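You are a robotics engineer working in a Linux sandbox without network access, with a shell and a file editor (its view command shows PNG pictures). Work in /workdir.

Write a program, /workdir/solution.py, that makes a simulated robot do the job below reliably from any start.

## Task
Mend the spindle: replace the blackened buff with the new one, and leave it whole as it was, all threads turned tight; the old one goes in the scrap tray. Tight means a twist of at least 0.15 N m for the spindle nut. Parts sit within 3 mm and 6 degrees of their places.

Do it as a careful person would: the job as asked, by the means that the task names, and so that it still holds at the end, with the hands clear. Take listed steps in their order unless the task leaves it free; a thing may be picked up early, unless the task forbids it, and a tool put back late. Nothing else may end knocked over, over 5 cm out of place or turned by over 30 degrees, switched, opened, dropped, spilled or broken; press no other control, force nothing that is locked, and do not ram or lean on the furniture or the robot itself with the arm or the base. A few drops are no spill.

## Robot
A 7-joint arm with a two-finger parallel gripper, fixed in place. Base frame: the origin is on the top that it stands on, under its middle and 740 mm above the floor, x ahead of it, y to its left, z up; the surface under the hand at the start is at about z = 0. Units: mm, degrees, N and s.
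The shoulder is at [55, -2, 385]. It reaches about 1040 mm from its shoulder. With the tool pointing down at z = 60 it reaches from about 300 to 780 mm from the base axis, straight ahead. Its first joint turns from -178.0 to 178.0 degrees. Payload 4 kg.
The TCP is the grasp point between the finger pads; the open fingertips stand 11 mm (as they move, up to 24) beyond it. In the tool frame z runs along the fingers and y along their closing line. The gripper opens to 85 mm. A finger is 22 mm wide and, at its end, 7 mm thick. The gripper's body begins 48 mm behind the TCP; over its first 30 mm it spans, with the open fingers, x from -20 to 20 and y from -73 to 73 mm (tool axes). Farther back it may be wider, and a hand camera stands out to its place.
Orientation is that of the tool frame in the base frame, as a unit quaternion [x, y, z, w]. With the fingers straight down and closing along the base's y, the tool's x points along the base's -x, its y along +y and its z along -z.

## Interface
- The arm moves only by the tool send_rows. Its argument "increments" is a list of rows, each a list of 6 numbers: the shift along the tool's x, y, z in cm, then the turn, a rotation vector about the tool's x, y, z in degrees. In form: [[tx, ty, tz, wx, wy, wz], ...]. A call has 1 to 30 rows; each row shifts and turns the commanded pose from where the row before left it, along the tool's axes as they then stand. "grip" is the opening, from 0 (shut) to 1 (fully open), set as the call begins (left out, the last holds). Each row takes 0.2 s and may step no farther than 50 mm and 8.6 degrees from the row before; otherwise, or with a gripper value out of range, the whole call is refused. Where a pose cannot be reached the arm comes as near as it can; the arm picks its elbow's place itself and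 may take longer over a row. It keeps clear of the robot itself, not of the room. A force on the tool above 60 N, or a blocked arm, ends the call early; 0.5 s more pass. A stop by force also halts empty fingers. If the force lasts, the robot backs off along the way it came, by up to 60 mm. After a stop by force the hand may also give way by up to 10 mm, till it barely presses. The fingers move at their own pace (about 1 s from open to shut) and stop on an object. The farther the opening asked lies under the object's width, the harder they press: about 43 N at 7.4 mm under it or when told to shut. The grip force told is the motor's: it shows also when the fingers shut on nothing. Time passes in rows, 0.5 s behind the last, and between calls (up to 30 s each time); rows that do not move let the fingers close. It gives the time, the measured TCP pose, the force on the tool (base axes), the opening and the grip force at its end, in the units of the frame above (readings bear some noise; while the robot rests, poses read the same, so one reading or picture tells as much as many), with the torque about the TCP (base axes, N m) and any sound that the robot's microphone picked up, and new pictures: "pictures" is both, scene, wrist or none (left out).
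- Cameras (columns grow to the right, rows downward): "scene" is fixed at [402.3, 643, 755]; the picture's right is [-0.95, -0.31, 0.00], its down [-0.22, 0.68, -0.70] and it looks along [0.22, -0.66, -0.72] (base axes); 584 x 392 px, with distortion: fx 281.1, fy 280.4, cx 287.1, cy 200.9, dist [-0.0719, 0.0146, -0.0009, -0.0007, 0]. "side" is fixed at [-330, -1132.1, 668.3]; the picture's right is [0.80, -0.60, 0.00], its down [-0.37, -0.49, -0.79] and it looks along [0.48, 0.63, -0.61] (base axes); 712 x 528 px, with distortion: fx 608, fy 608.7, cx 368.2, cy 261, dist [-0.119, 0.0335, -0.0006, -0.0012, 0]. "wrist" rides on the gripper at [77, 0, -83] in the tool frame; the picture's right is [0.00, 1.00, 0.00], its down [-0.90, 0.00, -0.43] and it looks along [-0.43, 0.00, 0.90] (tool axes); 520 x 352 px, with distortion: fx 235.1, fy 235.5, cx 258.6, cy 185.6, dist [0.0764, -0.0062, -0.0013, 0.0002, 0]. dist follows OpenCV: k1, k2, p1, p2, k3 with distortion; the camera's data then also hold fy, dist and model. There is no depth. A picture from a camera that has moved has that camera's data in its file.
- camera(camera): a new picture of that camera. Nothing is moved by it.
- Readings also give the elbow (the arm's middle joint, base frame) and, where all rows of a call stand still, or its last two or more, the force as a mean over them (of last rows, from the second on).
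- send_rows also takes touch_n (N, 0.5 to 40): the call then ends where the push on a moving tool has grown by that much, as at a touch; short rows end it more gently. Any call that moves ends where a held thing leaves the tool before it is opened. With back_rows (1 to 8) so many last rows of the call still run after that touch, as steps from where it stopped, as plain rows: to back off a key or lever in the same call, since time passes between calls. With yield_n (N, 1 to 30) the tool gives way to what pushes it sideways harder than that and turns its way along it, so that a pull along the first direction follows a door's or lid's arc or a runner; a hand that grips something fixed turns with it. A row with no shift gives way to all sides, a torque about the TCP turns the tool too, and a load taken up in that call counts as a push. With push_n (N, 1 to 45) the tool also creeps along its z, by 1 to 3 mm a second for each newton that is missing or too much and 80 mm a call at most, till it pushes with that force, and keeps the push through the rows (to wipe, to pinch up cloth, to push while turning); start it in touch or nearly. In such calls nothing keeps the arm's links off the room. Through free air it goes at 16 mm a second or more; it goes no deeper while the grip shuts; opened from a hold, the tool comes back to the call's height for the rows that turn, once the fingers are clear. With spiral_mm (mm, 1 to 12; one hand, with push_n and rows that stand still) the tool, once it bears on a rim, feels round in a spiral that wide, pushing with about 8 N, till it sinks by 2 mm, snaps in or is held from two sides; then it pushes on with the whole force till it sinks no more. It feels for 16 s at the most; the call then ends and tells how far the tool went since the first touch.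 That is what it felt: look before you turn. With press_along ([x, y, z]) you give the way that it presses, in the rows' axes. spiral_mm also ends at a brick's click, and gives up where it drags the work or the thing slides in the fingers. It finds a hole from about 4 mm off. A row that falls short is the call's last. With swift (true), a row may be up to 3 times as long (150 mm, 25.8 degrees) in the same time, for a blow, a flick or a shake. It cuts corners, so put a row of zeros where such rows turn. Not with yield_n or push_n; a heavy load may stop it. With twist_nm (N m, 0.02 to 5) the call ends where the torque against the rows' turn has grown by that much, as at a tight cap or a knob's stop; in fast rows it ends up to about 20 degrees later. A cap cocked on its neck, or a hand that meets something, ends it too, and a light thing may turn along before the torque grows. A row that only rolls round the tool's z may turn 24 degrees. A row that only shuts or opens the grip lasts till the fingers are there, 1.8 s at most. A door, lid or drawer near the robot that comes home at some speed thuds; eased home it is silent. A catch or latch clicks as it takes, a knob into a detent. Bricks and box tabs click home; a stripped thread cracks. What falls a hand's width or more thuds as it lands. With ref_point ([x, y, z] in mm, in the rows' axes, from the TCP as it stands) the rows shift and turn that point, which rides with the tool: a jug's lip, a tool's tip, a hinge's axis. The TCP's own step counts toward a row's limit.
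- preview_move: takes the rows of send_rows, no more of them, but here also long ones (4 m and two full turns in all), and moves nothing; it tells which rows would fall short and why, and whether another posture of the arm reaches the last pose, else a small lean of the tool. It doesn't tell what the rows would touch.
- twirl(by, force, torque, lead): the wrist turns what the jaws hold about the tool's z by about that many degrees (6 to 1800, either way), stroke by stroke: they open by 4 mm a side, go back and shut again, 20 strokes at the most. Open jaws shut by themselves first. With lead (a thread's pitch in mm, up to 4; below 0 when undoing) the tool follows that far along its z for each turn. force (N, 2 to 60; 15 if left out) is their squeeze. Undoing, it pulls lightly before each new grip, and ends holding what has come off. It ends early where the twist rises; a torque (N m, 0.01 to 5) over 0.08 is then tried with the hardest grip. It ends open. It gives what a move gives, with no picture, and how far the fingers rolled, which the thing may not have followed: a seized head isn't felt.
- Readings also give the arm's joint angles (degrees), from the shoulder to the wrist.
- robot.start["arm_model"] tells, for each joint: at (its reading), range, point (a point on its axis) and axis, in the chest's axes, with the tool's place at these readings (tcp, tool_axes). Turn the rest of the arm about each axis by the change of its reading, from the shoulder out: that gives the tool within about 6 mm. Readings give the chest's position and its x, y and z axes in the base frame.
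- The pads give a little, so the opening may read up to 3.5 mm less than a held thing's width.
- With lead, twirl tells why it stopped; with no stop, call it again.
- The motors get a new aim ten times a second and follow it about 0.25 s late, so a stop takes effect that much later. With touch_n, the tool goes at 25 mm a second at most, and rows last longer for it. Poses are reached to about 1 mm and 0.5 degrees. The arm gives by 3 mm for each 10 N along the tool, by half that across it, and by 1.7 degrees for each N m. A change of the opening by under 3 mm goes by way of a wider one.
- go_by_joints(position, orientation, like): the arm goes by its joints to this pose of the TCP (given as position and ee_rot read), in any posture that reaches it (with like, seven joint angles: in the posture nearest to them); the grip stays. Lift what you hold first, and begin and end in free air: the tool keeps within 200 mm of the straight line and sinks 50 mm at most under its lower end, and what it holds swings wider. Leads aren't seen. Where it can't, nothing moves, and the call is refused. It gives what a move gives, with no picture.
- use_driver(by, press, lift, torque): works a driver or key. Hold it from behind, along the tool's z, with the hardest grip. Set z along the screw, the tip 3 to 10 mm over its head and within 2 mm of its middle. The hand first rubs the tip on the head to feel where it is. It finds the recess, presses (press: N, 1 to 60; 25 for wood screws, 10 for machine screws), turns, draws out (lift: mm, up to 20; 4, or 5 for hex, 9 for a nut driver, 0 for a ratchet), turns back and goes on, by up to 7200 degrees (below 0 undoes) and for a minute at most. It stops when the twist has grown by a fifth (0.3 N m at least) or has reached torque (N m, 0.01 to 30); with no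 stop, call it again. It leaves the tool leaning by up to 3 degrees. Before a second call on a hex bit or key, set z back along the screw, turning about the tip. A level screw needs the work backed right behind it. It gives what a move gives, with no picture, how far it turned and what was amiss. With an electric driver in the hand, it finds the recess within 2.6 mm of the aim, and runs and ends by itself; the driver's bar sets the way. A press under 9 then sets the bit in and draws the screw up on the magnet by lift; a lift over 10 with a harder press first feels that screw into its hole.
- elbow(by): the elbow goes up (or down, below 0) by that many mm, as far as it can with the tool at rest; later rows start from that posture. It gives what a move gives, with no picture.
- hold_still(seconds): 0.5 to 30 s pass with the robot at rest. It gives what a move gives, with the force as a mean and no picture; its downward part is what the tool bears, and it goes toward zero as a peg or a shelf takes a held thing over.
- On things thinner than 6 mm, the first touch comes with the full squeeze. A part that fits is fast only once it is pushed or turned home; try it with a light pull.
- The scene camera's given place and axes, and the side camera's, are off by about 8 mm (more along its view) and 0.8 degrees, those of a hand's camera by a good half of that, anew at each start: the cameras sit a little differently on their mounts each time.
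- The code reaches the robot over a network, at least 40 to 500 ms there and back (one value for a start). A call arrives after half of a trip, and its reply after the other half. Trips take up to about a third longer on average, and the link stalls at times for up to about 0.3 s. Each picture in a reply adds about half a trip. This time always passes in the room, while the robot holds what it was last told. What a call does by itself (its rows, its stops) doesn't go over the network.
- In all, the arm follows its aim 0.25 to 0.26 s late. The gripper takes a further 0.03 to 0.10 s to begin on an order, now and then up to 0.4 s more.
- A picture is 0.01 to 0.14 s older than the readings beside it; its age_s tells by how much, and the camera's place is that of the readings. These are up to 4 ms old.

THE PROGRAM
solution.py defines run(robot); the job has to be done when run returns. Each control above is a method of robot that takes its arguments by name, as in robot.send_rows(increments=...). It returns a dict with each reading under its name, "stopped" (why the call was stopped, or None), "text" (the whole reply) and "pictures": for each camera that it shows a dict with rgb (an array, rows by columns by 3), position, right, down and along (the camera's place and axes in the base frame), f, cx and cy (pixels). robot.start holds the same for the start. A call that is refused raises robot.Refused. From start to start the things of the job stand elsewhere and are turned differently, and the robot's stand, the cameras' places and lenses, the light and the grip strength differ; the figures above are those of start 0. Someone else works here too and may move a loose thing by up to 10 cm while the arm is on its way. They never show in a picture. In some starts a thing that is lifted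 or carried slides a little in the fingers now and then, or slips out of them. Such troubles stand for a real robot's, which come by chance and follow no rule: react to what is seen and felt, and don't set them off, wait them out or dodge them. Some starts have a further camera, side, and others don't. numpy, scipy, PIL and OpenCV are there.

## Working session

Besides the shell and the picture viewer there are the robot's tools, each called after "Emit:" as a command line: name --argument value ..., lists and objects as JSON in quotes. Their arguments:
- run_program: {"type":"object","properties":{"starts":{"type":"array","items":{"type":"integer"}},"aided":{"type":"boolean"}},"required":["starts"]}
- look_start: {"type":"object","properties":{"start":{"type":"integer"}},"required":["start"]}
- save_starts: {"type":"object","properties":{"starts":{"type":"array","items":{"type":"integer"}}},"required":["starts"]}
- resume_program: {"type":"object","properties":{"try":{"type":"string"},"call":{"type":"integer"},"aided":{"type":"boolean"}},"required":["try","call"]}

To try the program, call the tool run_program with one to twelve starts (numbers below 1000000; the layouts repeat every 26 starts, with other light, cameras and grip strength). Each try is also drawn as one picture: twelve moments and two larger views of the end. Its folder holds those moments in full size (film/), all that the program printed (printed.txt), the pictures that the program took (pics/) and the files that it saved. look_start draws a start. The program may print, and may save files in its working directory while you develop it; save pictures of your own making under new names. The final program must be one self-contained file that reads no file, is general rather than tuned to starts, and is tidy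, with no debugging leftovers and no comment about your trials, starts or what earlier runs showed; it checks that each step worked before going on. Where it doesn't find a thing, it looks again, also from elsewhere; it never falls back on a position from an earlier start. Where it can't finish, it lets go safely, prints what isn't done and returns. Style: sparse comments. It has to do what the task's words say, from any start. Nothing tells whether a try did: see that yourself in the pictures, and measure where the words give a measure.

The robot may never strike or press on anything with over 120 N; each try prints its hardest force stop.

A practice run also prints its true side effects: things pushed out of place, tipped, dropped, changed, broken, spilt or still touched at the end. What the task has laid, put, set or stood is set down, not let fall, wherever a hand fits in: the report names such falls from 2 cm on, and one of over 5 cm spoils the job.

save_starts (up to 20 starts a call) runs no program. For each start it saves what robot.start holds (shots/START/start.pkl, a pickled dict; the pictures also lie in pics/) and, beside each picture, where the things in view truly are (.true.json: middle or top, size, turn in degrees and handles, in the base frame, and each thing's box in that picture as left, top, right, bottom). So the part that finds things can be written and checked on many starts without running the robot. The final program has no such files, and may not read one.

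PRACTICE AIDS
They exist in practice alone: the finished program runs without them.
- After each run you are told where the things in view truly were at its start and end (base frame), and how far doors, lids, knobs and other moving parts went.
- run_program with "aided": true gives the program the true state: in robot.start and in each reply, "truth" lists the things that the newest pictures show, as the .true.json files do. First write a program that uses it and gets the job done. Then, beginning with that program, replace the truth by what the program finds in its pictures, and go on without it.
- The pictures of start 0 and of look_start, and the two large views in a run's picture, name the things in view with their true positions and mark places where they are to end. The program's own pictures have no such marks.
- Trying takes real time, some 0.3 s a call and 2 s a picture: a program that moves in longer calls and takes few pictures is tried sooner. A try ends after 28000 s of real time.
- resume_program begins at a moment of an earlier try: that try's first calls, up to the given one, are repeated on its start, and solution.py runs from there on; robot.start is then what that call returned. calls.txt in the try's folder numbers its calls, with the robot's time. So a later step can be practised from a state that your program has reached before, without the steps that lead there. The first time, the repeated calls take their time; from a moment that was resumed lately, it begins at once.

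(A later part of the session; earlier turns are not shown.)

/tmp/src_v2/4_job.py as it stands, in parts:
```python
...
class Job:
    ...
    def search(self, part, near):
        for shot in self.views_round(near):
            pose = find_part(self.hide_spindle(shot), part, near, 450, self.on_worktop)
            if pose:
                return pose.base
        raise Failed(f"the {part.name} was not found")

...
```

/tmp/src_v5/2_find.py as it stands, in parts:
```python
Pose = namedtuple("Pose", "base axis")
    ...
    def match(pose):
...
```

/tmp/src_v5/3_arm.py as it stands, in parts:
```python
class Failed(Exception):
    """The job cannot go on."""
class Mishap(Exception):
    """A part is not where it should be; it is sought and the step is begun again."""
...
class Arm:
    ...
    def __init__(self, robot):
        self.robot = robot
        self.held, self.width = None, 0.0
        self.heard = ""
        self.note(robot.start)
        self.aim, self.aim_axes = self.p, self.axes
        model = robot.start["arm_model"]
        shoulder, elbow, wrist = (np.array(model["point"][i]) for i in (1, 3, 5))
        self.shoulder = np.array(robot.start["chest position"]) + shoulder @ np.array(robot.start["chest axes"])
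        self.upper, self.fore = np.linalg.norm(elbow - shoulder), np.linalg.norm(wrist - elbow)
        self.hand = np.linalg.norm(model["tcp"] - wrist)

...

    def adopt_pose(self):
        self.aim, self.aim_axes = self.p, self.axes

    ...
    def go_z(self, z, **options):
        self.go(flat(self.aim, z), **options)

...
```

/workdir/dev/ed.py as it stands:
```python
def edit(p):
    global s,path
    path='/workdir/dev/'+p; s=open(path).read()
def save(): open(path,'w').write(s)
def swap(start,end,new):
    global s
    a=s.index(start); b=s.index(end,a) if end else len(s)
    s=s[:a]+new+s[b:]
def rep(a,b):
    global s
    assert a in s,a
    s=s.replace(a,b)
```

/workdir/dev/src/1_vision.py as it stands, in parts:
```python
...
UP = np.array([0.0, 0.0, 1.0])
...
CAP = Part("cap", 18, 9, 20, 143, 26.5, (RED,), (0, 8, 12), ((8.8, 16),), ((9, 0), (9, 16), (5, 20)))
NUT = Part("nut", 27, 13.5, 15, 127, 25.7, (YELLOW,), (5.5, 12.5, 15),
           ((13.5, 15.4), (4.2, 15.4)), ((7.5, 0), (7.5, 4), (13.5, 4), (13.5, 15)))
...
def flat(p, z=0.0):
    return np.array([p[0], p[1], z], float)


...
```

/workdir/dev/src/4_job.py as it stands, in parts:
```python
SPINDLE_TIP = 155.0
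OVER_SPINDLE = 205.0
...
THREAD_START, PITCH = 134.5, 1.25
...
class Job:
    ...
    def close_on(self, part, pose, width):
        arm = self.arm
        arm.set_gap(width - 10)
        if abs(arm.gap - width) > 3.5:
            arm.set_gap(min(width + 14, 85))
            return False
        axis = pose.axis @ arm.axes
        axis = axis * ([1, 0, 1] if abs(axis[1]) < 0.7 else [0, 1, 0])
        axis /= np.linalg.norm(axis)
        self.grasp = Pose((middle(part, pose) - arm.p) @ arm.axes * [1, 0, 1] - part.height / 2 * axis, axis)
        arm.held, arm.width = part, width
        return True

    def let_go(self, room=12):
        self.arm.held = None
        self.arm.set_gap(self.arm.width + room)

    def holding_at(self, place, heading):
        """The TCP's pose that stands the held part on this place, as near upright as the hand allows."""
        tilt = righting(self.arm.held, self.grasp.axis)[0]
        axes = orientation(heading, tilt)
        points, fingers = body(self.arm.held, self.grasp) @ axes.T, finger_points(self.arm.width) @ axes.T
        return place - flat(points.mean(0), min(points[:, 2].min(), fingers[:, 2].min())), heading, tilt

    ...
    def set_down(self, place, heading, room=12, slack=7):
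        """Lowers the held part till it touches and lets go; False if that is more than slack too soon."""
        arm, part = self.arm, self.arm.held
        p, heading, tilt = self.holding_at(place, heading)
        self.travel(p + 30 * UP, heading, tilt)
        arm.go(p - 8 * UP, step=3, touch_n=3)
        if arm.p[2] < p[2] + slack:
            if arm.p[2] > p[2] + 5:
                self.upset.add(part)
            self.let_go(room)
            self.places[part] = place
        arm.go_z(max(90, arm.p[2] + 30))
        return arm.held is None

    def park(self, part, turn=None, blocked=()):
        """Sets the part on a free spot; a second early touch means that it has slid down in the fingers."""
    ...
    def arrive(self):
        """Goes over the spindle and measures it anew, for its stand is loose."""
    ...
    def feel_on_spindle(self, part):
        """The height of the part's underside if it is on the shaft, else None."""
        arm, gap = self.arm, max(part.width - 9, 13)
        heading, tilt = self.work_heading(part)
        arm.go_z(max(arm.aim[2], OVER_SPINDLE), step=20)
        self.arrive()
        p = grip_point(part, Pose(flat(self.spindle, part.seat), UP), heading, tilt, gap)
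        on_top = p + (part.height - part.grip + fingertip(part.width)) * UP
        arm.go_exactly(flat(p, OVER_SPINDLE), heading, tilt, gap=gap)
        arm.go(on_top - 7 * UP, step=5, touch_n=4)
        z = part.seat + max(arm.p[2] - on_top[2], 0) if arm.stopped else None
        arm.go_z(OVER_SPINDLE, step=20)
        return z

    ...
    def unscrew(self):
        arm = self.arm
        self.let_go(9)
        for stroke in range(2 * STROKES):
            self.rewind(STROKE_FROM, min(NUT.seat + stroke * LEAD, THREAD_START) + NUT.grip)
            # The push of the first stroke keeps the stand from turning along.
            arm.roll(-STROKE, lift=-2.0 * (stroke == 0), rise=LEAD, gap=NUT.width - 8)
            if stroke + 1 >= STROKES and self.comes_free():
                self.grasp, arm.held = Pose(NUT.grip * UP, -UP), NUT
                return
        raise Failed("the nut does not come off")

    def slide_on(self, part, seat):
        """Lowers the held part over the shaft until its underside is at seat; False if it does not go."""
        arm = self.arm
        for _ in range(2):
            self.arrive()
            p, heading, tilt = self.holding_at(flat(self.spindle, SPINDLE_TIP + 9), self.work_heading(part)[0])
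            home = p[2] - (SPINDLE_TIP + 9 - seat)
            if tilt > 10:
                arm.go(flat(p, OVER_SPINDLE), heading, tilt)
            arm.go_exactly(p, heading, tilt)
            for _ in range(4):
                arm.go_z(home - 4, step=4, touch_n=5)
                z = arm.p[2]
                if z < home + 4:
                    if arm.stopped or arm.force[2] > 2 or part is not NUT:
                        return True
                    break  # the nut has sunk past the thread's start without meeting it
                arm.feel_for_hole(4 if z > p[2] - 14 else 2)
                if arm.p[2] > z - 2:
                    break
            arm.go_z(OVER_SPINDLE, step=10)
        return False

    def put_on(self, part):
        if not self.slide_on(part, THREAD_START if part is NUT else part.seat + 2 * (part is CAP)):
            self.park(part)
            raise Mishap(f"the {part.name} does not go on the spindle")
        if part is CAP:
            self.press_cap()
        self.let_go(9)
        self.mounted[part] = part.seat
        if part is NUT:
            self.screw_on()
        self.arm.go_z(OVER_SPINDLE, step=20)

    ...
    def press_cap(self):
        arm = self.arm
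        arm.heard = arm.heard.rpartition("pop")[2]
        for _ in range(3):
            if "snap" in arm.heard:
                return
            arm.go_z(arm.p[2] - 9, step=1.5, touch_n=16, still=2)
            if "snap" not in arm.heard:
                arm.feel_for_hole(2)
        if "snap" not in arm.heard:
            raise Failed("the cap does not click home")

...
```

Emit:
run_program --starts '[213,301,302,303,304,305,306,307,308,309,310,311]' --aided true

```text
start 213: the program ran to its end; ended at 713 s after 306 calls; force stops 0; side effects: none; picture: runs/026_start213/film.png
truly, at the start (base frame, mm): spindle stand middle [73.0, -584.0, 77.0], turned -113.0 degrees; green abrasive wheel middle [73.0, -584.0, 46.0], turned -113.0 degrees; buff middle [144.0, -398.0, 17.0], turned 37.0 degrees; stitched cotton wheel middle [73.0, -584.0, 105.0], turned -113.0 degrees; clamp flange middle [73.0, -584.0, 120.0], turned -113.0 degrees; spindle nut middle [73.0, -584.0, 134.0], turned -113.0 degrees; tip cap middle [73.0, -584.0, 153.0], turned -113.0 degrees; blackened buff middle [73.0, -584.0, 74.0], turned -113.0 degrees; worn tray top [61.0, -788.0, 4.0], turned -101.0 degrees; spares board middle [102.0, -344.0, 9.0], turned -95.0 degrees
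truly, at the end (base frame, mm): spindle stand middle [73.0, -584.0, 77.0], turned -114.0 degrees; green abrasive wheel middle [73.0, -584.0, 46.0], turned -113.0 degrees; buff middle [74.0, -584.0, 74.0], turned 24.0 degrees; stitched cotton wheel middle [74.0, -584.0, 105.0], turned -113.0 degrees; clamp flange middle [73.0, -584.0, 120.0], turned -113.0 degrees; spindle nut middle [73.0, -584.0, 134.0], turned -14.0 degrees; tip cap middle [73.0, -584.0, 153.0], turned -115.0 degrees; blackened buff middle [61.0, -787.0, 12.0], turned -156.0 degrees; worn tray top [61.0, -788.0, 4.0], turned -101.0 degrees; scrap tray middle [61.0, -788.0, 15.0], turned -101.0 degrees; spares board middle [102.0, -344.0, 9.0], turned -95.0 degrees; spindle leaflet middle [405.0, -533.0, 133.0], turned -77.0 degrees
The spindle is mended and the blackened buff is in the scrap tray.

start 301: the program ran to its end; ended at 780 s after 301 calls; force stops 0; side effects: none; picture: runs/026_start301/film.png
truly, at the start (base frame, mm): spindle stand middle [157.0, -553.0, 77.0], turned -60.0 degrees; green abrasive wheel middle [157.0, -553.0, 46.0], turned -60.0 degrees; buff middle [93.0, -305.0, 17.0], turned -138.0 degrees; stitched cotton wheel middle [157.0, -553.0, 105.0], turned -60.0 degrees; clamp flange middle [157.0, -553.0, 120.0], turned -60.0 degrees; spindle nut middle [157.0, -553.0, 134.0], turned -60.0 degrees; tip cap middle [157.0, -553.0, 153.0], turned -60.0 degrees; blackened buff middle [157.0, -553.0, 74.0], turned -60.0 degrees; worn tray top [0.0, -780.0, 4.0], turned -119.0 degrees; spindle leaflet middle [404.0, -559.0, 133.0], turned -95.0 degrees; spares board middle [69.0, -268.0, 9.0], turned -74.0 degrees
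truly, at the end (base frame, mm): spindle stand middle [157.0, -553.0, 77.0], turned -60.0 degrees; green abrasive wheel middle [157.0, -552.0, 46.0], turned -60.0 degrees; buff middle [157.0, -552.0, 74.0], turned -149.0 degrees; stitched cotton wheel middle [156.0, -553.0, 105.0], turned -160.0 degrees; clamp flange middle [157.0, -553.0, 120.0], turned -58.0 degrees; spindle nut middle [157.0, -553.0, 134.0], turned 83.0 degrees; tip cap middle [157.0, -553.0, 153.0], turned -62.0 degrees; blackened buff middle [0.0, -779.0, 12.0], turned -115.0 degrees; worn tray top [0.0, -780.0, 4.0], turned -119.0 degrees; spindle leaflet middle [404.0, -559.0, 133.0], turned -95.0 degrees; scrap tray middle [0.0, -780.0, 15.0], turned -119.0 degrees; spares board middle [69.0, -268.0, 9.0], turned -74.0 degrees
The spindle is mended and the blackened buff is in the scrap tray.

start 302: the program ran to its end; ended at 792 s after 327 calls; force stops 0; side effects: none; picture: runs/026_start302/film.png
truly, at the start (base frame, mm): spindle stand middle [430.0, 466.0, 77.0], turned 34.0 degrees; green abrasive wheel middle [430.0, 466.0, 46.0], turned 34.0 degrees; buff middle [378.0, 337.0, 8.0], turned 83.0 degrees; stitched cotton wheel middle [430.0, 466.0, 105.0], turned 34.0 degrees; clamp flange middle [430.0, 466.0, 120.0], turned 34.0 degrees; spindle nut middle [430.0, 466.0, 134.0], turned 34.0 degrees; tip cap middle [430.0, 466.0, 153.0], turned 34.0 degrees; blackened buff middle [430.0, 466.0, 74.0], turned 34.0 degrees; worn tray top [624.0, 555.0, 4.0], turned 25.0 degrees; spindle leaflet middle [153.0, 581.0, 133.0], turned 45.0 degrees; spares board middle [198.0, 272.0, 9.0], turned 43.0 degrees
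truly, at the end (base frame, mm): spindle stand middle [430.0, 466.0, 77.0], turned 34.0 degrees; green abrasive wheel middle [430.0, 466.0, 46.0], turned 34.0 degrees; buff middle [430.0, 466.0, 74.0], turned 56.0 degrees; stitched cotton wheel middle [430.0, 466.0, 105.0], turned -67.0 degrees; clamp flange middle [430.0, 466.0, 120.0], turned 29.0 degrees; spindle nut middle [430.0, 466.0, 134.0], turned 137.0 degrees; tip cap middle [430.0, 466.0, 153.0], turned 36.0 degrees; blackened buff middle [624.0, 556.0, 12.0], turned -12.0 degrees; worn tray top [624.0, 555.0, 4.0], turned 25.0 degrees; scrap tray middle [624.0, 555.0, 15.0], turned 25.0 degrees; spindle leaflet middle [153.0, 581.0, 133.0], turned 45.0 degrees; spares board middle [198.0, 272.0, 9.0], turned 43.0 degrees
The spindle is mended and the blackened buff is in the scrap tray.

start 303: the program ran to its end; ended at 710 s after 306 calls; force stops 0; side effects: none; picture: runs/026_start303/film.png
truly, at the start (base frame, mm): spindle stand middle [-13.0, -628.0, 77.0], turned -82.0 degrees; green abrasive wheel middle [-13.0, -628.0, 46.0], turned -82.0 degrees; buff middle [-21.0, -497.0, 8.0], turned -10.0 degrees; stitched cotton wheel middle [-13.0, -628.0, 105.0], turned -82.0 degrees; clamp flange middle [-13.0, -628.0, 120.0], turned -82.0 degrees; spindle nut middle [-13.0, -628.0, 134.0], turned -82.0 degrees; tip cap middle [-13.0, -628.0, 153.0], turned -82.0 degrees; blackened buff middle [-13.0, -628.0, 74.0], turned -82.0 degrees; worn tray top [53.0, -824.0, 4.0], turned -79.0 degrees; spares board middle [30.0, -319.0, 9.0], turned -106.0 degrees
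truly, at the end (base frame, mm): spindle stand middle [-13.0, -628.0, 77.0], turned -82.0 degrees; green abrasive wheel middle [-13.0, -628.0, 46.0], turned -82.0 degrees; buff middle [-14.0, -628.0, 74.0], turned -5.0 degrees; stitched cotton wheel middle [-13.0, -627.0, 105.0], turned -82.0 degrees; clamp flange middle [-13.0, -627.0, 120.0], turned -82.0 degrees; spindle nut middle [-13.0, -628.0, 134.0], turned 29.0 degrees; tip cap middle [-13.0, -628.0, 153.0], turned -103.0 degrees; blackened buff middle [53.0, -823.0, 12.0], turned -116.0 degrees; worn tray top [53.0, -824.0, 4.0], turned -79.0 degrees; scrap tray middle [53.0, -824.0, 15.0], turned -79.0 degrees; spindle leaflet middle [295.0, -579.0, 133.0], turned -90.0 degrees; spares board middle [30.0, -319.0, 9.0], turned -106.0 degrees
The spindle is mended and the blackened buff is in the scrap tray.

start 304: the program ran to its end; ended at 699 s after 289 calls; force stops 0; side effects: none; picture: runs/026_start304/film.png
truly, at the start (base frame, mm): spindle stand middle [390.0, 499.0, 77.0], turned 46.0 degrees; green abrasive wheel middle [390.0, 499.0, 46.0], turned 46.0 degrees; buff middle [217.0, 363.0, 17.0], turned -74.0 degrees; stitched cotton wheel middle [390.0, 499.0, 105.0], turned 46.0 degrees; clamp flange middle [390.0, 499.0, 120.0], turned 46.0 degrees; spindle nut middle [390.0, 499.0, 134.0], turned 46.0 degrees; tip cap middle [390.0, 499.0, 153.0], turned 46.0 degrees; blackened buff middle [390.0, 499.0, 74.0], turned 46.0 degrees; worn tray top [541.0, 704.0, 4.0], turned 47.0 degrees; spindle leaflet middle [154.0, 700.0, 133.0], turned 35.0 degrees; spares board middle [203.0, 318.0, 9.0], turned 34.0 degrees
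truly, at the end (base frame, mm): spindle stand middle [390.0, 499.0, 77.0], turned 46.0 degrees; green abrasive wheel middle [390.0, 499.0, 46.0], turned 46.0 degrees; buff middle [390.0, 498.0, 74.0], turned -85.0 degrees; stitched cotton wheel middle [390.0, 498.0, 105.0], turned 22.0 degrees; clamp flange middle [389.0, 499.0, 120.0], turned 45.0 degrees; spindle nut middle [390.0, 499.0, 134.0], turned -165.0 degrees; tip cap middle [390.0, 499.0, 153.0], turned 46.0 degrees; blackened buff middle [540.0, 704.0, 12.0], turned 6.0 degrees; worn tray top [541.0, 704.0, 4.0], turned 47.0 degrees; spindle leaflet middle [154.0, 700.0, 133.0], turned 35.0 degrees; scrap tray middle [541.0, 704.0, 15.0], turned 47.0 degrees; spares board middle [203.0, 318.0, 9.0], turned 34.0 degrees
The spindle is mended and the blackened buff is in the scrap tray.

start 305: the program ran to its end; ended at 730 s after 307 calls; force stops 0; side effects: none; picture: runs/026_start305/film.png
truly, at the start (base frame, mm): spindle stand middle [449.0, 461.0, 77.0], turned 89.0 degrees; green abrasive wheel middle [449.0, 461.0, 46.0], turned 89.0 degrees; buff middle [216.0, 365.0, 17.0], turned 57.0 degrees; stitched cotton wheel middle [449.0, 461.0, 105.0], turned 89.0 degrees; clamp flange middle [449.0, 461.0, 120.0], turned 89.0 degrees; spindle nut middle [449.0, 461.0, 134.0], turned 89.0 degrees; tip cap middle [449.0, 461.0, 153.0], turned 89.0 degrees; blackened buff middle [449.0, 461.0, 74.0], turned 89.0 degrees; worn tray top [573.0, 692.0, 4.0], turned 41.0 degrees; spindle leaflet middle [169.0, 671.0, 133.0], turned 39.0 degrees
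truly, at the end (base frame, mm): spindle stand middle [449.0, 461.0, 77.0], turned 89.0 degrees; green abrasive wheel middle [449.0, 461.0, 46.0], turned 89.0 degrees; buff middle [449.0, 461.0, 74.0], turned 36.0 degrees; stitched cotton wheel middle [450.0, 461.0, 105.0], turned 89.0 degrees; clamp flange middle [449.0, 461.0, 120.0], turned 79.0 degrees; spindle nut middle [449.0, 461.0, 134.0], turned -126.0 degrees; tip cap middle [449.0, 461.0, 153.0], turned 91.0 degrees; blackened buff middle [571.0, 690.0, 12.0], turned 54.0 degrees; worn tray top [573.0, 692.0, 4.0], turned 41.0 degrees; scrap tray middle [573.0, 692.0, 15.0], turned 41.0 degrees; spindle leaflet middle [169.0, 671.0, 133.0], turned 39.0 degrees; spares board middle [204.0, 309.0, 9.0], turned 39.0 degrees
The spindle is mended and the blackened buff is in the scrap tray.

start 306: the program ran to its end; ended at 717 s after 302 calls; force stops 0; side effects: none; picture: runs/026_start306/film.png
truly, at the start (base frame, mm): spindle stand middle [27.0, -568.0, 77.0], turned -75.0 degrees; green abrasive wheel middle [27.0, -568.0, 46.0], turned -75.0 degrees; buff middle [149.0, -525.0, 8.0], turned -121.0 degrees; stitched cotton wheel middle [27.0, -568.0, 105.0], turned -75.0 degrees; clamp flange middle [27.0, -568.0, 120.0], turned -75.0 degrees; spindle nut middle [27.0, -568.0, 134.0], turned -75.0 degrees; tip cap middle [27.0, -568.0, 153.0], turned -75.0 degrees; blackened buff middle [27.0, -568.0, 74.0], turned -75.0 degrees; worn tray top [105.0, -787.0, 4.0], turned -83.0 degrees
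truly, at the end (base frame, mm): spindle stand middle [27.0, -568.0, 77.0], turned -75.0 degrees; green abrasive wheel middle [27.0, -568.0, 46.0], turned -75.0 degrees; buff middle [26.0, -568.0, 74.0], turned -163.0 degrees; stitched cotton wheel middle [27.0, -567.0, 105.0], turned -81.0 degrees; clamp flange middle [27.0, -567.0, 120.0], turned -70.0 degrees; spindle nut middle [27.0, -568.0, 134.0], turned 14.0 degrees; tip cap middle [27.0, -568.0, 153.0], turned -76.0 degrees; blackened buff middle [105.0, -786.0, 12.0], turned -108.0 degrees; worn tray top [105.0, -787.0, 4.0], turned -83.0 degrees; scrap tray middle [105.0, -787.0, 15.0], turned -83.0 degrees; spindle leaflet middle [344.0, -468.0, 133.0], turned -82.0 degrees; spares board middle [52.0, -309.0, 9.0], turned -96.0 degrees
The spindle is mended and the blackened buff is in the scrap tray.

start 307: the program ran to its end; ended at 822 s after 316 calls; force stops 0; side effects: none; picture: runs/026_start307/film.png
truly, at the start (base frame, mm): spindle stand middle [398.0, 505.0, 77.0], turned 68.0 degrees; green abrasive wheel middle [398.0, 505.0, 46.0], turned 68.0 degrees; buff middle [241.0, 471.0, 8.0], turned -92.0 degrees; stitched cotton wheel middle [398.0, 505.0, 105.0], turned 68.0 degrees; clamp flange middle [398.0, 505.0, 120.0], turned 68.0 degrees; spindle nut middle [398.0, 505.0, 134.0], turned 68.0 degrees; tip cap middle [398.0, 505.0, 153.0], turned 68.0 degrees; blackened buff middle [398.0, 505.0, 74.0], turned 68.0 degrees; worn tray top [548.0, 629.0, 4.0], turned 23.0 degrees; spares board middle [206.0, 266.0, 9.0], turned 51.0 degrees
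truly, at the end (base frame, mm): spindle stand middle [398.0, 505.0, 77.0], turned 68.0 degrees; green abrasive wheel middle [398.0, 504.0, 46.0], turned 68.0 degrees; buff middle [399.0, 504.0, 74.0], turned -103.0 degrees; stitched cotton wheel middle [398.0, 504.0, 105.0], turned 68.0 degrees; clamp flange middle [398.0, 504.0, 120.0], turned 78.0 degrees; spindle nut middle [398.0, 505.0, 134.0], turned 122.0 degrees; tip cap middle [398.0, 505.0, 153.0], turned 64.0 degrees; blackened buff middle [547.0, 629.0, 12.0], turned 25.0 degrees; worn tray top [548.0, 629.0, 4.0], turned 23.0 degrees; spindle leaflet middle [165.0, 655.0, 133.0], turned 54.0 degrees; scrap tray middle [548.0, 629.0, 15.0], turned 23.0 degrees; spares board middle [206.0, 266.0, 9.0], turned 51.0 degrees
The spindle is mended and the blackened buff is in the scrap tray.

start 308: the program ran to its end; ended at 744 s after 307 calls; force stops 0; side effects: none; picture: runs/026_start308/film.png
truly, at the start (base frame, mm): spindle stand middle [81.0, -555.0, 77.0], turned -107.0 degrees; green abrasive wheel middle [81.0, -555.0, 46.0], turned -107.0 degrees; buff middle [208.0, -471.0, 8.0], turned 2.0 degrees; wheel spacer middle [81.0, -555.0, 89.0], turned -107.0 degrees; stitched cotton wheel middle [81.0, -555.0, 105.0], turned -107.0 degrees; clamp flange middle [81.0, -555.0, 120.0], turned -107.0 degrees; spindle nut middle [81.0, -555.0, 134.0], turned -107.0 degrees; tip cap middle [81.0, -555.0, 153.0], turned -107.0 degrees; blackened buff middle [81.0, -555.0, 74.0], turned -107.0 degrees; worn tray top [19.0, -754.0, 4.0], turned -73.0 degrees; spindle leaflet middle [406.0, -573.0, 133.0], turned -89.0 degrees; spares board middle [36.0, -277.0, 9.0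], turned -78.0 degrees
truly, at the end (base frame, mm): spindle stand middle [81.0, -555.0, 77.0], turned -107.0 degrees; green abrasive wheel middle [81.0, -555.0, 46.0], turned -107.0 degrees; buff middle [81.0, -555.0, 74.0], turned 6.0 degrees; wheel spacer middle [80.0, -555.0, 89.0], turned -106.0 degrees; stitched cotton wheel middle [81.0, -555.0, 105.0], turned -108.0 degrees; clamp flange middle [81.0, -556.0, 120.0], turned -102.0 degrees; spindle nut middle [81.0, -555.0, 134.0], turned 19.0 degrees; tip cap middle [81.0, -555.0, 153.0], turned -108.0 degrees; blackened buff middle [18.0, -751.0, 12.0], turned -148.0 degrees; worn tray top [19.0, -754.0, 4.0], turned -73.0 degrees; scrap tray middle [19.0, -754.0, 15.0], turned -73.0 degrees; spindle leaflet middle [406.0, -573.0, 133.0], turned -89.0 degrees; spares board middle [36.0, -277.0, 9.0], turned -78.0 degrees
The spindle is mended and the blackened buff is in the scrap tray.

start 309: the program ran to its end; ended at 789 s after 323 calls; force stops 0; side effects: none; picture: runs/026_start309/film.png
truly, at the start (base frame, mm): spindle stand middle [158.0, -598.0, 77.0], turned -64.0 degrees; green abrasive wheel middle [158.0, -598.0, 46.0], turned -64.0 degrees; buff middle [179.0, -406.0, 17.0], turned 22.0 degrees; stitched cotton wheel middle [158.0, -598.0, 105.0], turned -64.0 degrees; clamp flange middle [158.0, -598.0, 120.0], turned -64.0 degrees; spindle nut middle [158.0, -598.0, 134.0], turned -64.0 degrees; tip cap middle [158.0, -598.0, 153.0], turned -64.0 degrees; blackened buff middle [158.0, -598.0, 74.0], turned -64.0 degrees; worn tray top [145.0, -839.0, 4.0], turned -65.0 degrees; spares board middle [83.0, -353.0, 9.0], turned -103.0 degrees; spindle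 leaflet middle [368.0, -568.0, 133.0], turned -87.0 degrees
truly, at the end (base frame, mm): spindle stand middle [158.0, -598.0, 77.0], turned -64.0 degrees; green abrasive wheel middle [158.0, -598.0, 46.0], turned -64.0 degrees; buff middle [157.0, -598.0, 74.0], turned -42.0 degrees; stitched cotton wheel middle [157.0, -598.0, 105.0], turned -64.0 degrees; clamp flange middle [158.0, -598.0, 120.0], turned -63.0 degrees; spindle nut middle [158.0, -598.0, 134.0], turned 11.0 degrees; tip cap middle [158.0, -598.0, 153.0], turned -65.0 degrees; blackened buff middle [145.0, -839.0, 12.0], turned -109.0 degrees; worn tray top [145.0, -839.0, 4.0], turned -65.0 degrees; spindle leaflet middle [368.0, -568.0, 133.0], turned -87.0 degrees; scrap tray middle [145.0, -839.0, 15.0], turned -65.0 degrees; spares board middle [83.0, -353.0, 9.0], turned -103.0 degrees
The spindle is mended and the blackened buff is in the scrap tray.

start 310: the program ran to its end; ended at 729 s after 305 calls; force stops 0; side effects: none; picture: runs/026_start310/film.png
truly, at the start (base frame, mm): spindle stand middle [344.0, 517.0, 77.0], turned 46.0 degrees; green abrasive wheel middle [344.0, 517.0, 46.0], turned 46.0 degrees; buff middle [407.0, 412.0, 8.0], turned -113.0 degrees; stitched cotton wheel middle [344.0, 517.0, 105.0], turned 46.0 degrees; clamp flange middle [344.0, 517.0, 120.0], turned 46.0 degrees; spindle nut middle [344.0, 517.0, 134.0], turned 46.0 degrees; tip cap middle [344.0, 517.0, 153.0], turned 46.0 degrees; blackened buff middle [344.0, 517.0, 74.0], turned 46.0 degrees; worn tray top [575.0, 569.0, 4.0], turned 30.0 degrees; spindle leaflet middle [143.0, 576.0, 133.0], turned 44.0 degrees
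truly, at the end (base frame, mm): spindle stand middle [344.0, 517.0, 77.0], turned 46.0 degrees; green abrasive wheel middle [344.0, 517.0, 46.0], turned 46.0 degrees; buff middle [343.0, 517.0, 74.0], turned -111.0 degrees; stitched cotton wheel middle [344.0, 517.0, 105.0], turned 41.0 degrees; clamp flange middle [344.0, 516.0, 120.0], turned 45.0 degrees; spindle nut middle [344.0, 517.0, 134.0], turned 140.0 degrees; tip cap middle [344.0, 517.0, 153.0], turned 26.0 degrees; blackened buff middle [574.0, 568.0, 12.0], turned -8.0 degrees; worn tray top [575.0, 569.0, 4.0], turned 30.0 degrees; spindle leaflet middle [143.0, 576.0, 133.0], turned 44.0 degrees; scrap tray middle [575.0, 569.0, 15.0], turned 30.0 degrees; spares board middle [239.0, 249.0, 9.0], turned 59.0 degrees
The spindle is mended and the blackened buff is in the scrap tray.

start 311: the program ran to its end; ended at 776 s after 303 calls; force stops 0; side effects: none; picture: runs/026_start311/film.png
truly, at the start (base frame, mm): spindle stand middle [161.0, -547.0, 77.0], turned -83.0 degrees; green abrasive wheel middle [161.0, -547.0, 46.0], turned -83.0 degrees; buff middle [204.0, -425.0, 8.0], turned 42.0 degrees; stitched cotton wheel middle [161.0, -547.0, 105.0], turned -83.0 degrees; clamp flange middle [161.0, -547.0, 120.0], turned -83.0 degrees; spindle nut middle [161.0, -547.0, 134.0], turned -83.0 degrees; tip cap middle [161.0, -547.0, 153.0], turned -83.0 degrees; blackened buff middle [161.0, -547.0, 74.0], turned -83.0 degrees; worn tray top [96.0, -808.0, 4.0], turned -91.0 degrees; spindle leaflet middle [411.0, -561.0, 133.0], turned -79.0 degrees; spares board middle [40.0, -324.0, 9.0], turned -87.0 degrees
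truly, at the end (base frame, mm): spindle stand middle [161.0, -547.0, 77.0], turned -83.0 degrees; green abrasive wheel middle [161.0, -547.0, 46.0], turned -83.0 degrees; buff middle [161.0, -547.0, 74.0], turned 48.0 degrees; stitched cotton wheel middle [161.0, -547.0, 105.0], turned -83.0 degrees; clamp flange middle [161.0, -547.0, 120.0], turned -71.0 degrees; spindle nut middle [161.0, -547.0, 134.0], turned 29.0 degrees; tip cap middle [161.0, -547.0, 153.0], turned -82.0 degrees; blackened buff middle [97.0, -807.0, 12.0], turned -133.0 degrees; worn tray top [96.0, -808.0, 4.0], turned -91.0 degrees; spindle leaflet middle [411.0, -561.0, 133.0], turned -79.0 degrees; spares board middle [40.0, -324.0, 9.0], turned -87.0 degrees; scrap tray middle [96.0, -808.0, 15.0], turned -91.0 degrees
The spindle is mended and the blackened buff is in the scrap tray.
```

```bash
cd /workdir; cat > dev/odd.py <<'E'
import sys,re,glob,numpy as np
# unusual events only
for d in sorted(glob.glob(f'/workdir/runs/{sys.argv[1]}*')):
    L=open(d+'/log.txt').read().split('\n'); out=[]; n=0; step=''; tw=[]; nut=None
    for l in L:
        m=re.match(r'(\d+) ',l)
        if m: n=m.group(1)
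        s=l.strip()
        if s.startswith('STEP'): step=s[5:].replace(' ','_')
        if '/tighten/' in l: tw.append(float(re.search(r'Mz (\S+)',l).group(1)))
        ev=None
        if s.startswith('# pick') and 'False' in s: ev='pick-'
        elif s.startswith('# set_down') and 'False' in s: ev='down-'
        elif s.startswith('# slide_on') and 'False' in s: ev='on-'
        elif s.startswith('# feel'): ev='feel'+s.split('->')[1]
        elif s.startswith('# find_tumbled'): ev='tumbled'
        elif s.startswith('# calibrate') and 'None' in s: ev='calNone'
        elif s.startswith('# fit_plate') and s.endswith('None'): ev='plateNone'
        elif s.startswith('SLID'): ev='SLID'+re.findall(r'\[[^\]]*\]',s)[1].replace(' ',',').replace(',,',',')
        elif s.startswith('FAILED') or 'Error' in s: ev=s
        elif 'left the tool' in s: ev='SLIP'
        elif 'short by' in s: ev='reach'
        elif 'passed its' in s: ev='FORCE'
        elif 'feel_for_hole' in s: ev='spiral'
        elif 'go_by_joints' in s or 'tidy_posture' in s: ev='tidy'
        elif 'thud' in s: ev='thud'
        if ev: out.append(f'{ev}@{n}({step})' if not out or step not in ''.join(out[-3:]) else f'{ev}@{n}')
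    print(d.split('/')[-1],'twist',tw[-2:],' '.join(out))
E
python3 dev/odd.py 026
```

```text
026_start213 twist [0.43, 0.48] spiral@146(new_buff_put_on)
026_start301 twist [0.3, 0.41] spiral@149(new_buff_put_on) spiral@182(cotton_wheel_put_on)
026_start302 twist [0.31, 0.41] spiral@148(new_buff_put_on) spiral@182(cotton_wheel_put_on) pick-@196(flange_put_on) tumbled@199 SLIP@223(nut_put_on) tumbled@225
026_start303 twist [0.29, 0.34] SLID[,-0.1,,0.9,-43.5]@14(cap_park) spiral@180(cotton_wheel_put_on)
026_start304 twist [0.34, 0.35] tidy@139(new_buff_put_on)
026_start305 twist [0.3, 0.41] tidy@8(cap_park) spiral@152(new_buff_put_on) spiral@188(cotton_wheel_put_on)
026_start306 twist [0.29, 0.29] pick-@139(new_buff_put_on) tumbled@144 spiral@157
026_start307 twist [0.35, 0.4] SLIP@83(flange_park) feel 114@88 spiral@177(spacer_put_on) tumbled@199(flange_put_on)
026_start308 twist [0.32, 0.38] spiral@185(cotton_wheel_put_on)
026_start309 twist [0.34, 0.43] tumbled@167(cotton_wheel_put_on) spiral@181 pick-@210(nut_put_on) tumbled@213
026_start310 twist [0.38, 0.33] spiral@162(spacer_put_on) spiral@181(cotton_wheel_put_on)
026_start311 twist [0.38, 0.44] tumbled@163(cotton_wheel_put_on) pick-@186(flange_put_on) tumbled@189
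```

```bash
cd /workdir; cat dev/seg.py; python3 dev/seg.py 026_start303 8 22 | cut -c1-210; echo; python3 dev/seg.py 026_start306 135 147 | cut -c1-210
```

```text
import sys,re
run,a,b=sys.argv[1],int(sys.argv[2]),int(sys.argv[3]); n=0
for l in open(f'/workdir/runs/{run}/log.txt'):
    m=re.match(r'(\d+) ',l)
    if m: n=int(m.group(1))
    if a<=n<=b:
        l=re.sub(r'(_mysteps|one|_drill|_c|dropit|fetch|locate|measure)/','',l.rstrip()); l=re.sub(r' +',' ',l); l=re.sub(r'Mz \S+ ','',l)
        print(l[:210])
8 22.9 g/take_off/go 1 {'grip': 34} [ -13.9 -627.9 206.5] h269 t0 F [-0.1 0.1 0.1] g 33.5 q [ 5 -4 68 8]
9 24.1 g/take_off/go_exactly/go 3 [ -13.2 -627.5 192. ] h269 t0 F [-0.1 0. -0.2] g 33.5 q [ 5 -4 66 8]
10 25.7 g/take_off/go 5 {'touch_n': 5} [ -13.3 -628.1 169.6] h269 t0 F [ 0.1 -0.5 0.6] g 33.5 q [ 5 -4 64 8]
11 26.9 g/take_off/close_on/set_gap 1 {'grip': 8} [ -13.2 -628.5 170.6] h269 t0 F [ 0.3 -1.4 0.3] g 17.5 q [ 5 -4 64 8]
12 28.3 g/take_off/go_z/go 4 [ -13.4 -628.2 205.4] h269 t0 F [-0.1 -0.8 1. ] g 17.5 q [ 5 -4 68 8] pop
 HELD tip cap [-1.2 -0.4 17.4] 0
13 29.7 g/park/set_down/travel/go 4 [ 107.4 -691.9 204.3] h-81 t0 F [-0.3 0.3 -0.3] g 17.5 q [ 4 -4 81 6]
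14 31.1 g/park/set_down/travel/go 4 [ 106.7 -693.3 59.9] h-81 t0 F [0.5 0.3 0.7] g 15.6 q [ 4 -4 66 7]
 SLID tip cap [ -1.3 0.5 -26.1] [ -0.1 0.9 -43.5] [106.0, -692.0, 86.0] 8
15 34.9 g/park/set_down/go 13 {'touch_n': 3} [ 106.3 -693.2 22.9] h-81 t0 F [-0.7 -0.2 -0.5] g 15.6 q [ 4 -4 64 7] the force on the tool changed by a
16 35.9 g/park/set_down/let_go/set_gap 1 {'grip': 30} [ 106.3 -693.3 23.3] h-81 t0 F [ 0. -0.3 0.8] g 30.0 q [ 4 -4 64 7]
 TRUE tip cap [105.0, -691.0, 10.0] 0
17 36.9 g/park/set_down/go_z/go 2 [ 106.4 -691.9 90.1] h-81 t0 F [ 0.5 -0.4 0.2] g 30.0 q [ 4 -4 68 7]
 # set_down () -> True
STEP nut park
18 38.2 g/take_off/arrive/look/travel/go 3 [ 104.8 -692. 205.9] h-81 t0 F [ 0.6 -0.2 -0.9] g 30.0 q [ 5 -4 81 7]
19 40.0 g/take_off/arrive/look/travel/go 6 [ -14.6 -627.1 204.3] h269 t0 F [-0.5 -0.1 -0.1] g 30.0 q [ 6 -6 68 9]
 # fit_plate () -> ([ -13.39 -627.45 0. ] 8.05)
20 41.4 g/take_off/go 1 {'grip': 43} [ -14.4 -627.2 204.2] h269 t0 F [ 0.2 0.2 -0.1] g 43.3 q [ 6 -5 68 9]
21 42.8 g/take_off/go_exactly/go 4 [ -14. -627.1 173.7] h269 t0 F [ 0.2 0. -0. ] g 43.3 q [ 6 -6 64 9]
22 44.0 g/take_off/go_exactly/go 3 [ -12.9 -627.6 174.5] h269 t-0 F [0.2 0.1 0.1] g 43.3 q [ 6 -6 65 9]

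135 331.6 g/pick/go_exactly/go 3 [ 146. -523.6 54.9] h-19 t35 F [-0.1 -0. -0.3] g 64.5 q [-47 28 20 64]
 MOVED buff [202.0, -576.0, 8.0] 0
136 333.6 g/pick/go 7 {'touch_n': 4} [ 145.8 -524.3 24.4] h-19 t35 F [0.2 0.9 0.4] g 64.5 q [-45 30 18 65]
137 334.9 g/pick/close_on/set_gap 1 {'grip': 42} [ 146. -524. 24.4] h-19 t35 F [-0. 0.2 0.1] g 42.4 q [-45 30 17 65]
138 336.1 g/pick/close_on/set_gap 1 {'grip': 66} [ 146.1 -523.9 24.4] h-19 t35 F [0.3 0. 0. ] g 66.4 q [-45 30 17 65]
139 337.5 g/pick/go_z/go 4 [ 145.6 -523.1 89.4] h-19 t35 F [ 0.6 -0.1 -0.6] g 66.4 q [-49 27 22 63]
 # pick (new buff) -> False
140 339.2 g/close_view/look/travel/go 5 {'grip': 70} [ 145.7 -524. 88.8] h-19 t0 F [-1.2 -0.4 -0.7] g 70.2 q [-25 30 43 38]
141 341.4 g/close_view/look/travel/go 8 {'grip': 70} [ 148.6 -525.4 109.9] h-74 t0 F [ 0.2 0. -0.3] g 70.2 q [-11 13 42 -4]
142 342.6 g/close_view/look/travel/go 3 {'grip': 70} [ 148.6 -525.3 109.6] h-74 t0 F [ 0. -0.2 -0.1] g 70.2 q [-11 13 42 -3]
 # find_upright (new buff) -> ([ 202.83 -576.52 0. ] [0. 0. 1.])
143 344.4 g/close_view/look/travel/go 4 {'grip': 70} [ 202.1 -577.1 109. ] h-71 t0 F [ 0.5 -0.5 0.1] g 70.2 q [-13 14 52 -4]
 # find_upright (new buff) -> ([ 201.74 -575.53 0. ] [0. 0. 1.])
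144 346.2 g/close_view/look/travel/go 4 {'grip': 70} [ 175.7 -504.7 108.6] h-71 t0 F [0.1 0.6 0.1] g 70.2 q [-12 14 40 -5]
 # find_tumbled (new buff) -> ([ 201.74 -575.54 0. ] [0. 0. 1.])
145 356.1 g/pick/travel/go 14 {'grip': 64} [ 199. -577.1 89.9] h29 t35 F [-0.3 0.4 1.2] g 64.4 q [-60 29 78 104]
146 357.0 g/pick/travel/go 1 {'grip': 64} [ 200. -576.6 59.2] h29 t35 F [ 0. -0.4 -1.4] g 64.4 q [-59 29 76 106]
147 358.2 g/pick/go_exactly/go 3 [ 199.4 -576.1 55. ] h29 t35 F [-0.1 0.2 -0.2] g 64.4 q [-58 29 76 106]
```

```bash
cd /workdir; cat > /tmp/g.py <<'E'
import re,glob,numpy as np,collections
st=collections.defaultdict(list); nt=collections.Counter()
for f in sorted(glob.glob('/workdir/runs/0[12][0-9]*/log.txt')):
    if f.split('/')[-2]<'016': continue
    g0=None; step=None; last=None
    for l in open(f):
        if l.startswith('STEP'): step=l[5:].strip(); g0=None
        if 'INJECT' in l: g0=None
        if '# slide_on' in l and 'True' in l and last: nt[(step,'changed by' in last)]+=1
        m=re.match(r'(\d+) \S+ (\S+) .* g (\S+) q',l)
        if not m: continue
        last=l
        n,who,g=int(m[1]),m[2],float(m[3])
        if 'close_on' in who: g0=g if 'prev' not in dir() or 'close_on' not in prev else None; worst=0
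        elif "'grip'" in l or 'left the tool' in l: 
            if g0 is not None: st[step].append((round(worst,1),f.split('/')[-2],n))
            g0=None
        elif g0 is not None and abs(g-g0)>abs(worst): worst=g-g0
        prev=who
for k,v in st.items():
    w=np.array([x[0] for x in v]); print(k,len(v),np.percentile(w,[5,50,95]),[x for x in v if abs(x[0])>0.9][:8])
print(nt)
E
python3 /tmp/g.py; grep -h SLID runs/01[6-9]*/log.txt runs/02[0-36]*/log.txt | wc -l;  grep -H SLID runs/01[6-9]*/log.txt runs/02[0-36]*/log.txt | sed 's/  */ /g' | cut -c1-150 | head -40
```

```text
cap park 40 [-0.415  0.     0.   ] [(-1.9, '026_start303', 16)]
nut park 43 [0. 0. 0.] [(-7.7, '016_start7', 88)]
flange park 37 [-0.12  0.    0.  ] [(-9.2, '026_start307', 83)]
cotton wheel park 36 [-0.425  0.     0.   ] []
spacer park 38 [0. 0. 0.] []
nut drill 14 [-0.175  0.     0.035] []
cap drill 12 [0. 0. 0.] []
spacer drill 15 [-3.48  0.    0.03] [(-9.5, '016_start9', 205)]
flange drill 43 [-0.57  0.    0.  ] [(-10.6, '016_start2', 418)]
cotton wheel drill 7 [0. 0. 0.] []
blackened buff scrap 28 [0. 0. 0.] []
new buff put_on 24 [0. 0. 0.] []
spacer put_on 23 [0. 0. 0.] []
cotton wheel put_on 23 [0. 0. 0.] []
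flange put_on 22 [-0.295  0.     0.   ] []
nut put_on 24 [-8.675  0.     0.   ] [(-11.4, '024_start202', 301), (-10.1, '026_start302', 223)]
cap put_on 21 [0. 0. 0.] []
Counter({('new buff put_on', True): 22, ('spacer put_on', True): 22, ('flange put_on', True): 21, ('nut put_on', True): 21, ('cotton wheel put_on', True): 21, ('cap put_on', True): 20, ('cotton wheel put_on', False): 1, ('cap put_on', False): 1, ('nut put_on', False): 1, ('flange put_on', False): 1})
3
runs/016_start2/log.txt: SLID clamp flange [ 18.6 -32. 72.1] [-11.8 -32.4 -4.1] [371.0, 358.0, 16.0] 33
runs/016_start7/log.txt: SLID spindle nut [ 5.3 1. 50.1] [ 4.6 1.1 32.7] [414.0, 495.0, 156.0] 49
runs/026_start303/log.txt: SLID tip cap [ -1.3 0.5 -26.1] [ -0.1 0.9 -43.5] [106.0, -692.0, 86.0] 8
```

```bash
cd /workdir; grep -l crack runs/*/log.txt; python3 - <<'E'
exec(open('/workdir/dev/ed.py').read())
edit('src/3_arm.py')
rep('''        self.held, self.width = None, 0.0
''','''        self.held, self.width, self.first_gap = None, 0.0, 0.0
''')
rep('''    def adopt_pose(self):''','''    def hold(self, part, width):
        self.held, self.width, self.first_gap = part, width, self.gap

    def has_slid(self):
        return abs(self.gap - self.first_gap) > 1.2

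    def adopt_pose(self):''')
save()
edit('src/4_job.py')
rep('''        arm.held, arm.width = part, width
''','''        arm.hold(part, width)
''')
rep('''                self.grasp, arm.held = Pose(NUT.grip * UP, -UP), NUT
                return
''','''                self.grasp = Pose(NUT.grip * UP, -UP)
                return arm.hold(NUT, NUT.width)
''')
rep('''            if arm.p[2] > p[2] + 5:
                self.upset.add(part)''','''            if arm.p[2] > p[2] + 5 or arm.has_slid():
                self.upset.add(part)''')
rep('''            self.arrive()
            p, heading, tilt = self.holding_at(flat(self.spindle, SPINDLE_TIP + 9)''','''            self.arrive()
            if arm.has_slid():
                break
            p, heading, tilt = self.holding_at(flat(self.spindle, SPINDLE_TIP + 9)''')
rep('''                    if arm.stopped or arm.force[2] > 2 or part is not NUT:
                        return True
                    break  # the nut has sunk past the thread's start without meeting it
''','''                    if not arm.has_slid() and (arm.stopped or arm.force[2] > 2 or part is not NUT):
                        return True
                    break  # the part has slid, or the nut has sunk past the thread's start without meeting it
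''')
swap('''    def put_on(self, part):''','''        self.let_go(9)
        self.mounted[part] = part.seat''','''    def put_on(self, part):
        seat = THREAD_START if part is NUT else part.seat + 2 * (part is CAP)
        if not self.slide_on(part, seat) or (part is CAP and not self.press_cap()):
            self.arm.go_z(OVER_SPINDLE, step=10)
            self.park(part)
            raise Mishap(f"the {part.name} does not go home on the spindle")
''')
rep('''            if "snap" in arm.heard:
                return
''','''            if "snap" in arm.heard:
                break
''')
rep('''        if "snap" not in arm.heard:
            raise Failed("the cap does not click home")
''','''        return "snap" in arm.heard
''')
save()
E
grep -n "snap\|pop" runs/026_start30[1-4]/log.txt | sed 's/  */ /g' | cut -c1-220; python3 dev/seg.py 026_start304 255 290 | cut -c1-180; dev/build.sh
```

```text
runs/026_start301/log.txt:39:12 32.7 g/_c/take_off/go_z/go 4 [ 158. -551.5 205.4] h-74 t-0 F [ 0.3 -0.2 -0.4] Mz -0.01 g 17.6 q [-15 13 58 -4] pop 
runs/026_start301/log.txt:411:296 772.6 g/_c/put_on/press_cap/go_z/go 9 {'touch_n': 16} [ 156.3 -551.5 169.4] h-74 t0 F [ 0.1 -0.3 11.3] Mz 0.02 g 17.7 q [-13 12 54 -2] snap 
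runs/026_start302/log.txt:40:13 31.7 g/_c/take_off/go_z/go 4 [430.2 465.9 206.1] h47 t-0 F [-0.6 0.9 0.3] Mz 0.01 g 17.5 q [ 26 -22 65 10] pop 
runs/026_start302/log.txt:441:322 784.6 g/_c/put_on/press_cap/go_z/go 9 {'touch_n': 16} [430.7 466.8 170.2] h47 t-0 F [-4.1 -3.3 13.2] Mz -0.03 g 17.5 q [-6 6 58 -8] snap 
runs/026_start303/log.txt:39:12 28.3 g/_c/take_off/go_z/go 4 [ -13.4 -628.2 205.4] h269 t0 F [-0.1 -0.8 1. ] Mz -0.02 g 17.5 q [ 5 -4 68 8] pop 
runs/026_start303/log.txt:413:301 704.1 g/_c/put_on/press_cap/go_z/go 9 {'touch_n': 16} [ -13.3 -628.5 169.7] h269 t0 F [ 0.7 0.2 11.9] Mz -0.03 g 17.7 q [ 5 -4 63 8] snap 
runs/026_start304/log.txt:39:12 30.4 g/_c/take_off/go_z/go 4 [389. 498.6 205.3] h52 t0 F [0.9 0. 0.2] Mz -0.01 g 17.4 q [ 29 -24 66 11] pop 
runs/026_start304/log.txt:397:284 692.2 g/_c/put_on/press_cap/go_z/go 9 {'touch_n': 16} [390.1 498.8 169.7] h52 t0 F [-2.4 -7.5 12.9] Mz -0.04 g 17.7 q [-3 3 58 -6] snap 
255 650.4 g/put_on/screw_on/tighten/roll 2 [390. 497.8 153.1] h106 t0 F [-0.4 -2.6 4.1] g 28.1 q [-14 14 57 40]
256 651.5 g/put_on/screw_on/tighten/roll 2 [390. 497.8 153.1] h104 t0 F [-0.9 -1.8 6.2] g 28.1 q [-14 13 57 39]
257 652.5 g/put_on/screw_on/tighten/roll 2 [390. 497.9 153.1] h103 t0 F [ 0.2 -2.8 5.5] g 28.1 q [-14 13 57 38]
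258 653.6 g/put_on/screw_on/tighten/roll 2 [390. 497.9 153.1] h101 t0 F [ 0. -3.3 4.9] g 28.1 q [-14 13 57 37]
259 654.7 g/put_on/screw_on/tighten/roll 2 [390. 497.9 153.1] h100 t0 F [-0.6 -1.5 5. ] g 28.1 q [-13 12 57 35]
260 655.7 g/put_on/screw_on/tighten/roll 2 [390. 497.9 153.1] h98 t0 F [-0.4 -2.8 5.9] g 28.1 q [-13 12 57 34]
261 656.8 g/put_on/screw_on/tighten/roll 2 [390. 497.9 153.1] h97 t0 F [-0.5 -3.9 4.7] g 28.1 q [-12 12 57 33]
262 657.9 g/put_on/screw_on/tighten/roll 2 [390. 497.9 153.1] h95 t0 F [-0.3 -1.1 5.4] g 28.1 q [-12 11 57 32]
263 659.0 g/put_on/screw_on/tighten/roll 2 [389.9 498.1 153.1] h94 t0 F [-0.1 -2.3 4.4] g 28.1 q [-12 11 56 30]
264 660.0 g/put_on/screw_on/tighten/roll 2 [389.9 498.5 152.7] h92 t0 F [-0.5 -0.8 5.1] g 28.1 q [-11 11 56 29]
 # tighten () -> True
265 661.5 g/put_on/screw_on/check_nut/set_gap 1 {'grip': 36} [389.9 498.4 152.6] h92 t0 F [0. 0.3 0.1] g 36.2 q [-11 11 56 29]
266 662.8 g/put_on/screw_on/check_nut/go_z/go 3 [389.5 497.6 179.5] h91 t0 F [ 0.1 -0.3 0.4] g 36.2 q [-11 10 59 28]
267 665.2 g/put_on/screw_on/check_nut/go 9 {'grip': 15} [389.8 498.2 176. ] h52 t0 F [ 0. -0.1 -0. ] g 15.0 q [-2 2 59 -5]
268 668.0 g/put_on/screw_on/check_nut/go_z/go 9 {'touch_n': 3} [389.9 498.3 166.1] h52 t-0 F [ 0. -0.5 0.5] g 15.0 q [-2 2 58 -5] the force on the tool changed by a
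269 669.0 g/put_on/go_z/go 2 [388.9 498.2 203.9] h52 t0 F [ 0.2 -0.3 -1.3] g 15.0 q [-2 2 62 -5]
STEP cap put_on
270 670.3 g/close_view/look/travel/go 3 {'grip': 70} [257. 525.2 205.4] h64 t0 F [-0.3 0.4 -0.1] g 69.8 q [-5 4 57 -8]
271 672.0 g/close_view/look/travel/go 5 {'grip': 70} [257.5 526. 110.6] h64 t0 F [-0.2 0.4 -0.5] g 69.8 q [-5 5 46 -9]
 # find_upright (cap) -> ([257.67 526.78 0. ] [0. 0. 1.])
272 673.4 g/pick/travel/go 1 {'grip': 30} [257.1 527. 90.8] h64 t0 F [ 0.1 1.3 -0.5] g 30.1 q [-5 5 44 -9]
273 674.3 g/pick/travel/go 1 {'grip': 30} [257.1 526.8 61.1] h64 t0 F [0. 0.7 0.6] g 30.1 q [-4 5 40 -9]
274 675.5 g/pick/go_exactly/go 3 [256.8 526.7 56.5] h64 t0 F [0.1 0.1 0.3] g 30.1 q [-4 5 40 -9]
275 677.6 g/pick/go 7 {'touch_n': 4} [257.7 527.1 26.3] h64 t0 F [ 0.1 -0.4 0.2] g 30.1 q [-4 6 37 -9]
276 678.9 g/pick/close_on/set_gap 1 {'grip': 8} [257.7 527.1 26.4] h64 t0 F [-0.2 0.2 0.1] g 17.7 q [-4 6 37 -9]
277 680.3 g/pick/go_z/go 4 [257. 526.7 89.6] h64 t0 F [-0.3 -1.1 0.2] g 17.7 q [-5 5 44 -9]
 HELD tip cap [ 0.2 -0. 16.6] 0
 # pick (cap) -> True
278 681.8 g/put_on/slide_on/arrive/look/travel/go 3 [257.6 526.2 205.3] h64 t0 F [0.7 0.7 0.2] g 17.7 q [-6 5 57 -9]
279 683.6 g/put_on/slide_on/arrive/look/travel/go 6 [389.9 497.2 205.2] h52 t0 F [ 0.7 -0.5 0. ] g 17.7 q [-3 3 62 -6]
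 # fit_plate () -> ([389.16 497.85 0. ] 45.60)
280 685.1 g/put_on/slide_on/go_exactly/go 3 [390.2 497.7 190.8] h52 t0 F [ 0.1 0.1 -0.4] g 17.7 q [-3 3 60 -6]
281 686.4 g/put_on/slide_on/go_exactly/go 3 [390.1 497.3 189.6] h52 t0 F [ 0.1 -0.3 -0.3] g 17.7 q [-3 3 60 -6]
282 687.6 g/put_on/slide_on/go_exactly/go 3 [389.9 499.1 190.2] h52 t0 F [-0.4 -0. 0. ] g 17.7 q [-3 3 60 -6]
283 689.7 g/put_on/slide_on/go_z/go 6 {'touch_n': 5} [390.1 499. 170.8] h52 t0 F [0.1 0.3 1.2] g 17.7 q [-3 3 58 -6] the force on the tool changed by a
 # slide_on (cap) -> True
284 692.2 g/put_on/press_cap/go_z/go 9 {'touch_n': 16} [390.1 498.8 169.7] h52 t0 F [-2.4 -7.5 12.9] g 17.7 q [-3 3 58 -6] snap
285 693.7 g/put_on/let_go/set_gap 1 {'grip': 27} [390.1 498.7 169.6] h52 t0 F [0.2 0.1 0.3] g 27.5 q [-3 3 58 -6]
 TRUE tip cap [390.0, 499.0, 153.0] 0
286 695.0 g/put_on/go_z/go 3 [390.5 499.8 205.2] h52 t0 F [-0.1 0.3 0.1] g 27.5 q [-4 3 62 -6]
287 696.2 g/inspect/look/travel/go 3 {'grip': 85} [390.3 500.1 205. ] h52 t0 F [ 0.3 -0.1 0.4] g 85.2 q [-4 3 62 -6]
 # spot_spindle () -> (0.62 [390. 498.93 0. ])
288 697.2 withdraw/set_gap 1 {'grip': 85} [390.4 500.1 205. ] h52 t0 F [-0.1 0.5 -0.1] g 85.2 q [-4 3 62 -6]
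289 698.6 withdraw/go_z/go 3 [390.6 499.3 300.8] h52 t0 F [ 0.3 -0.3 -0.2] g 85.2 q [-4 3 76 -6]
1499 /workdir/solution.py
```

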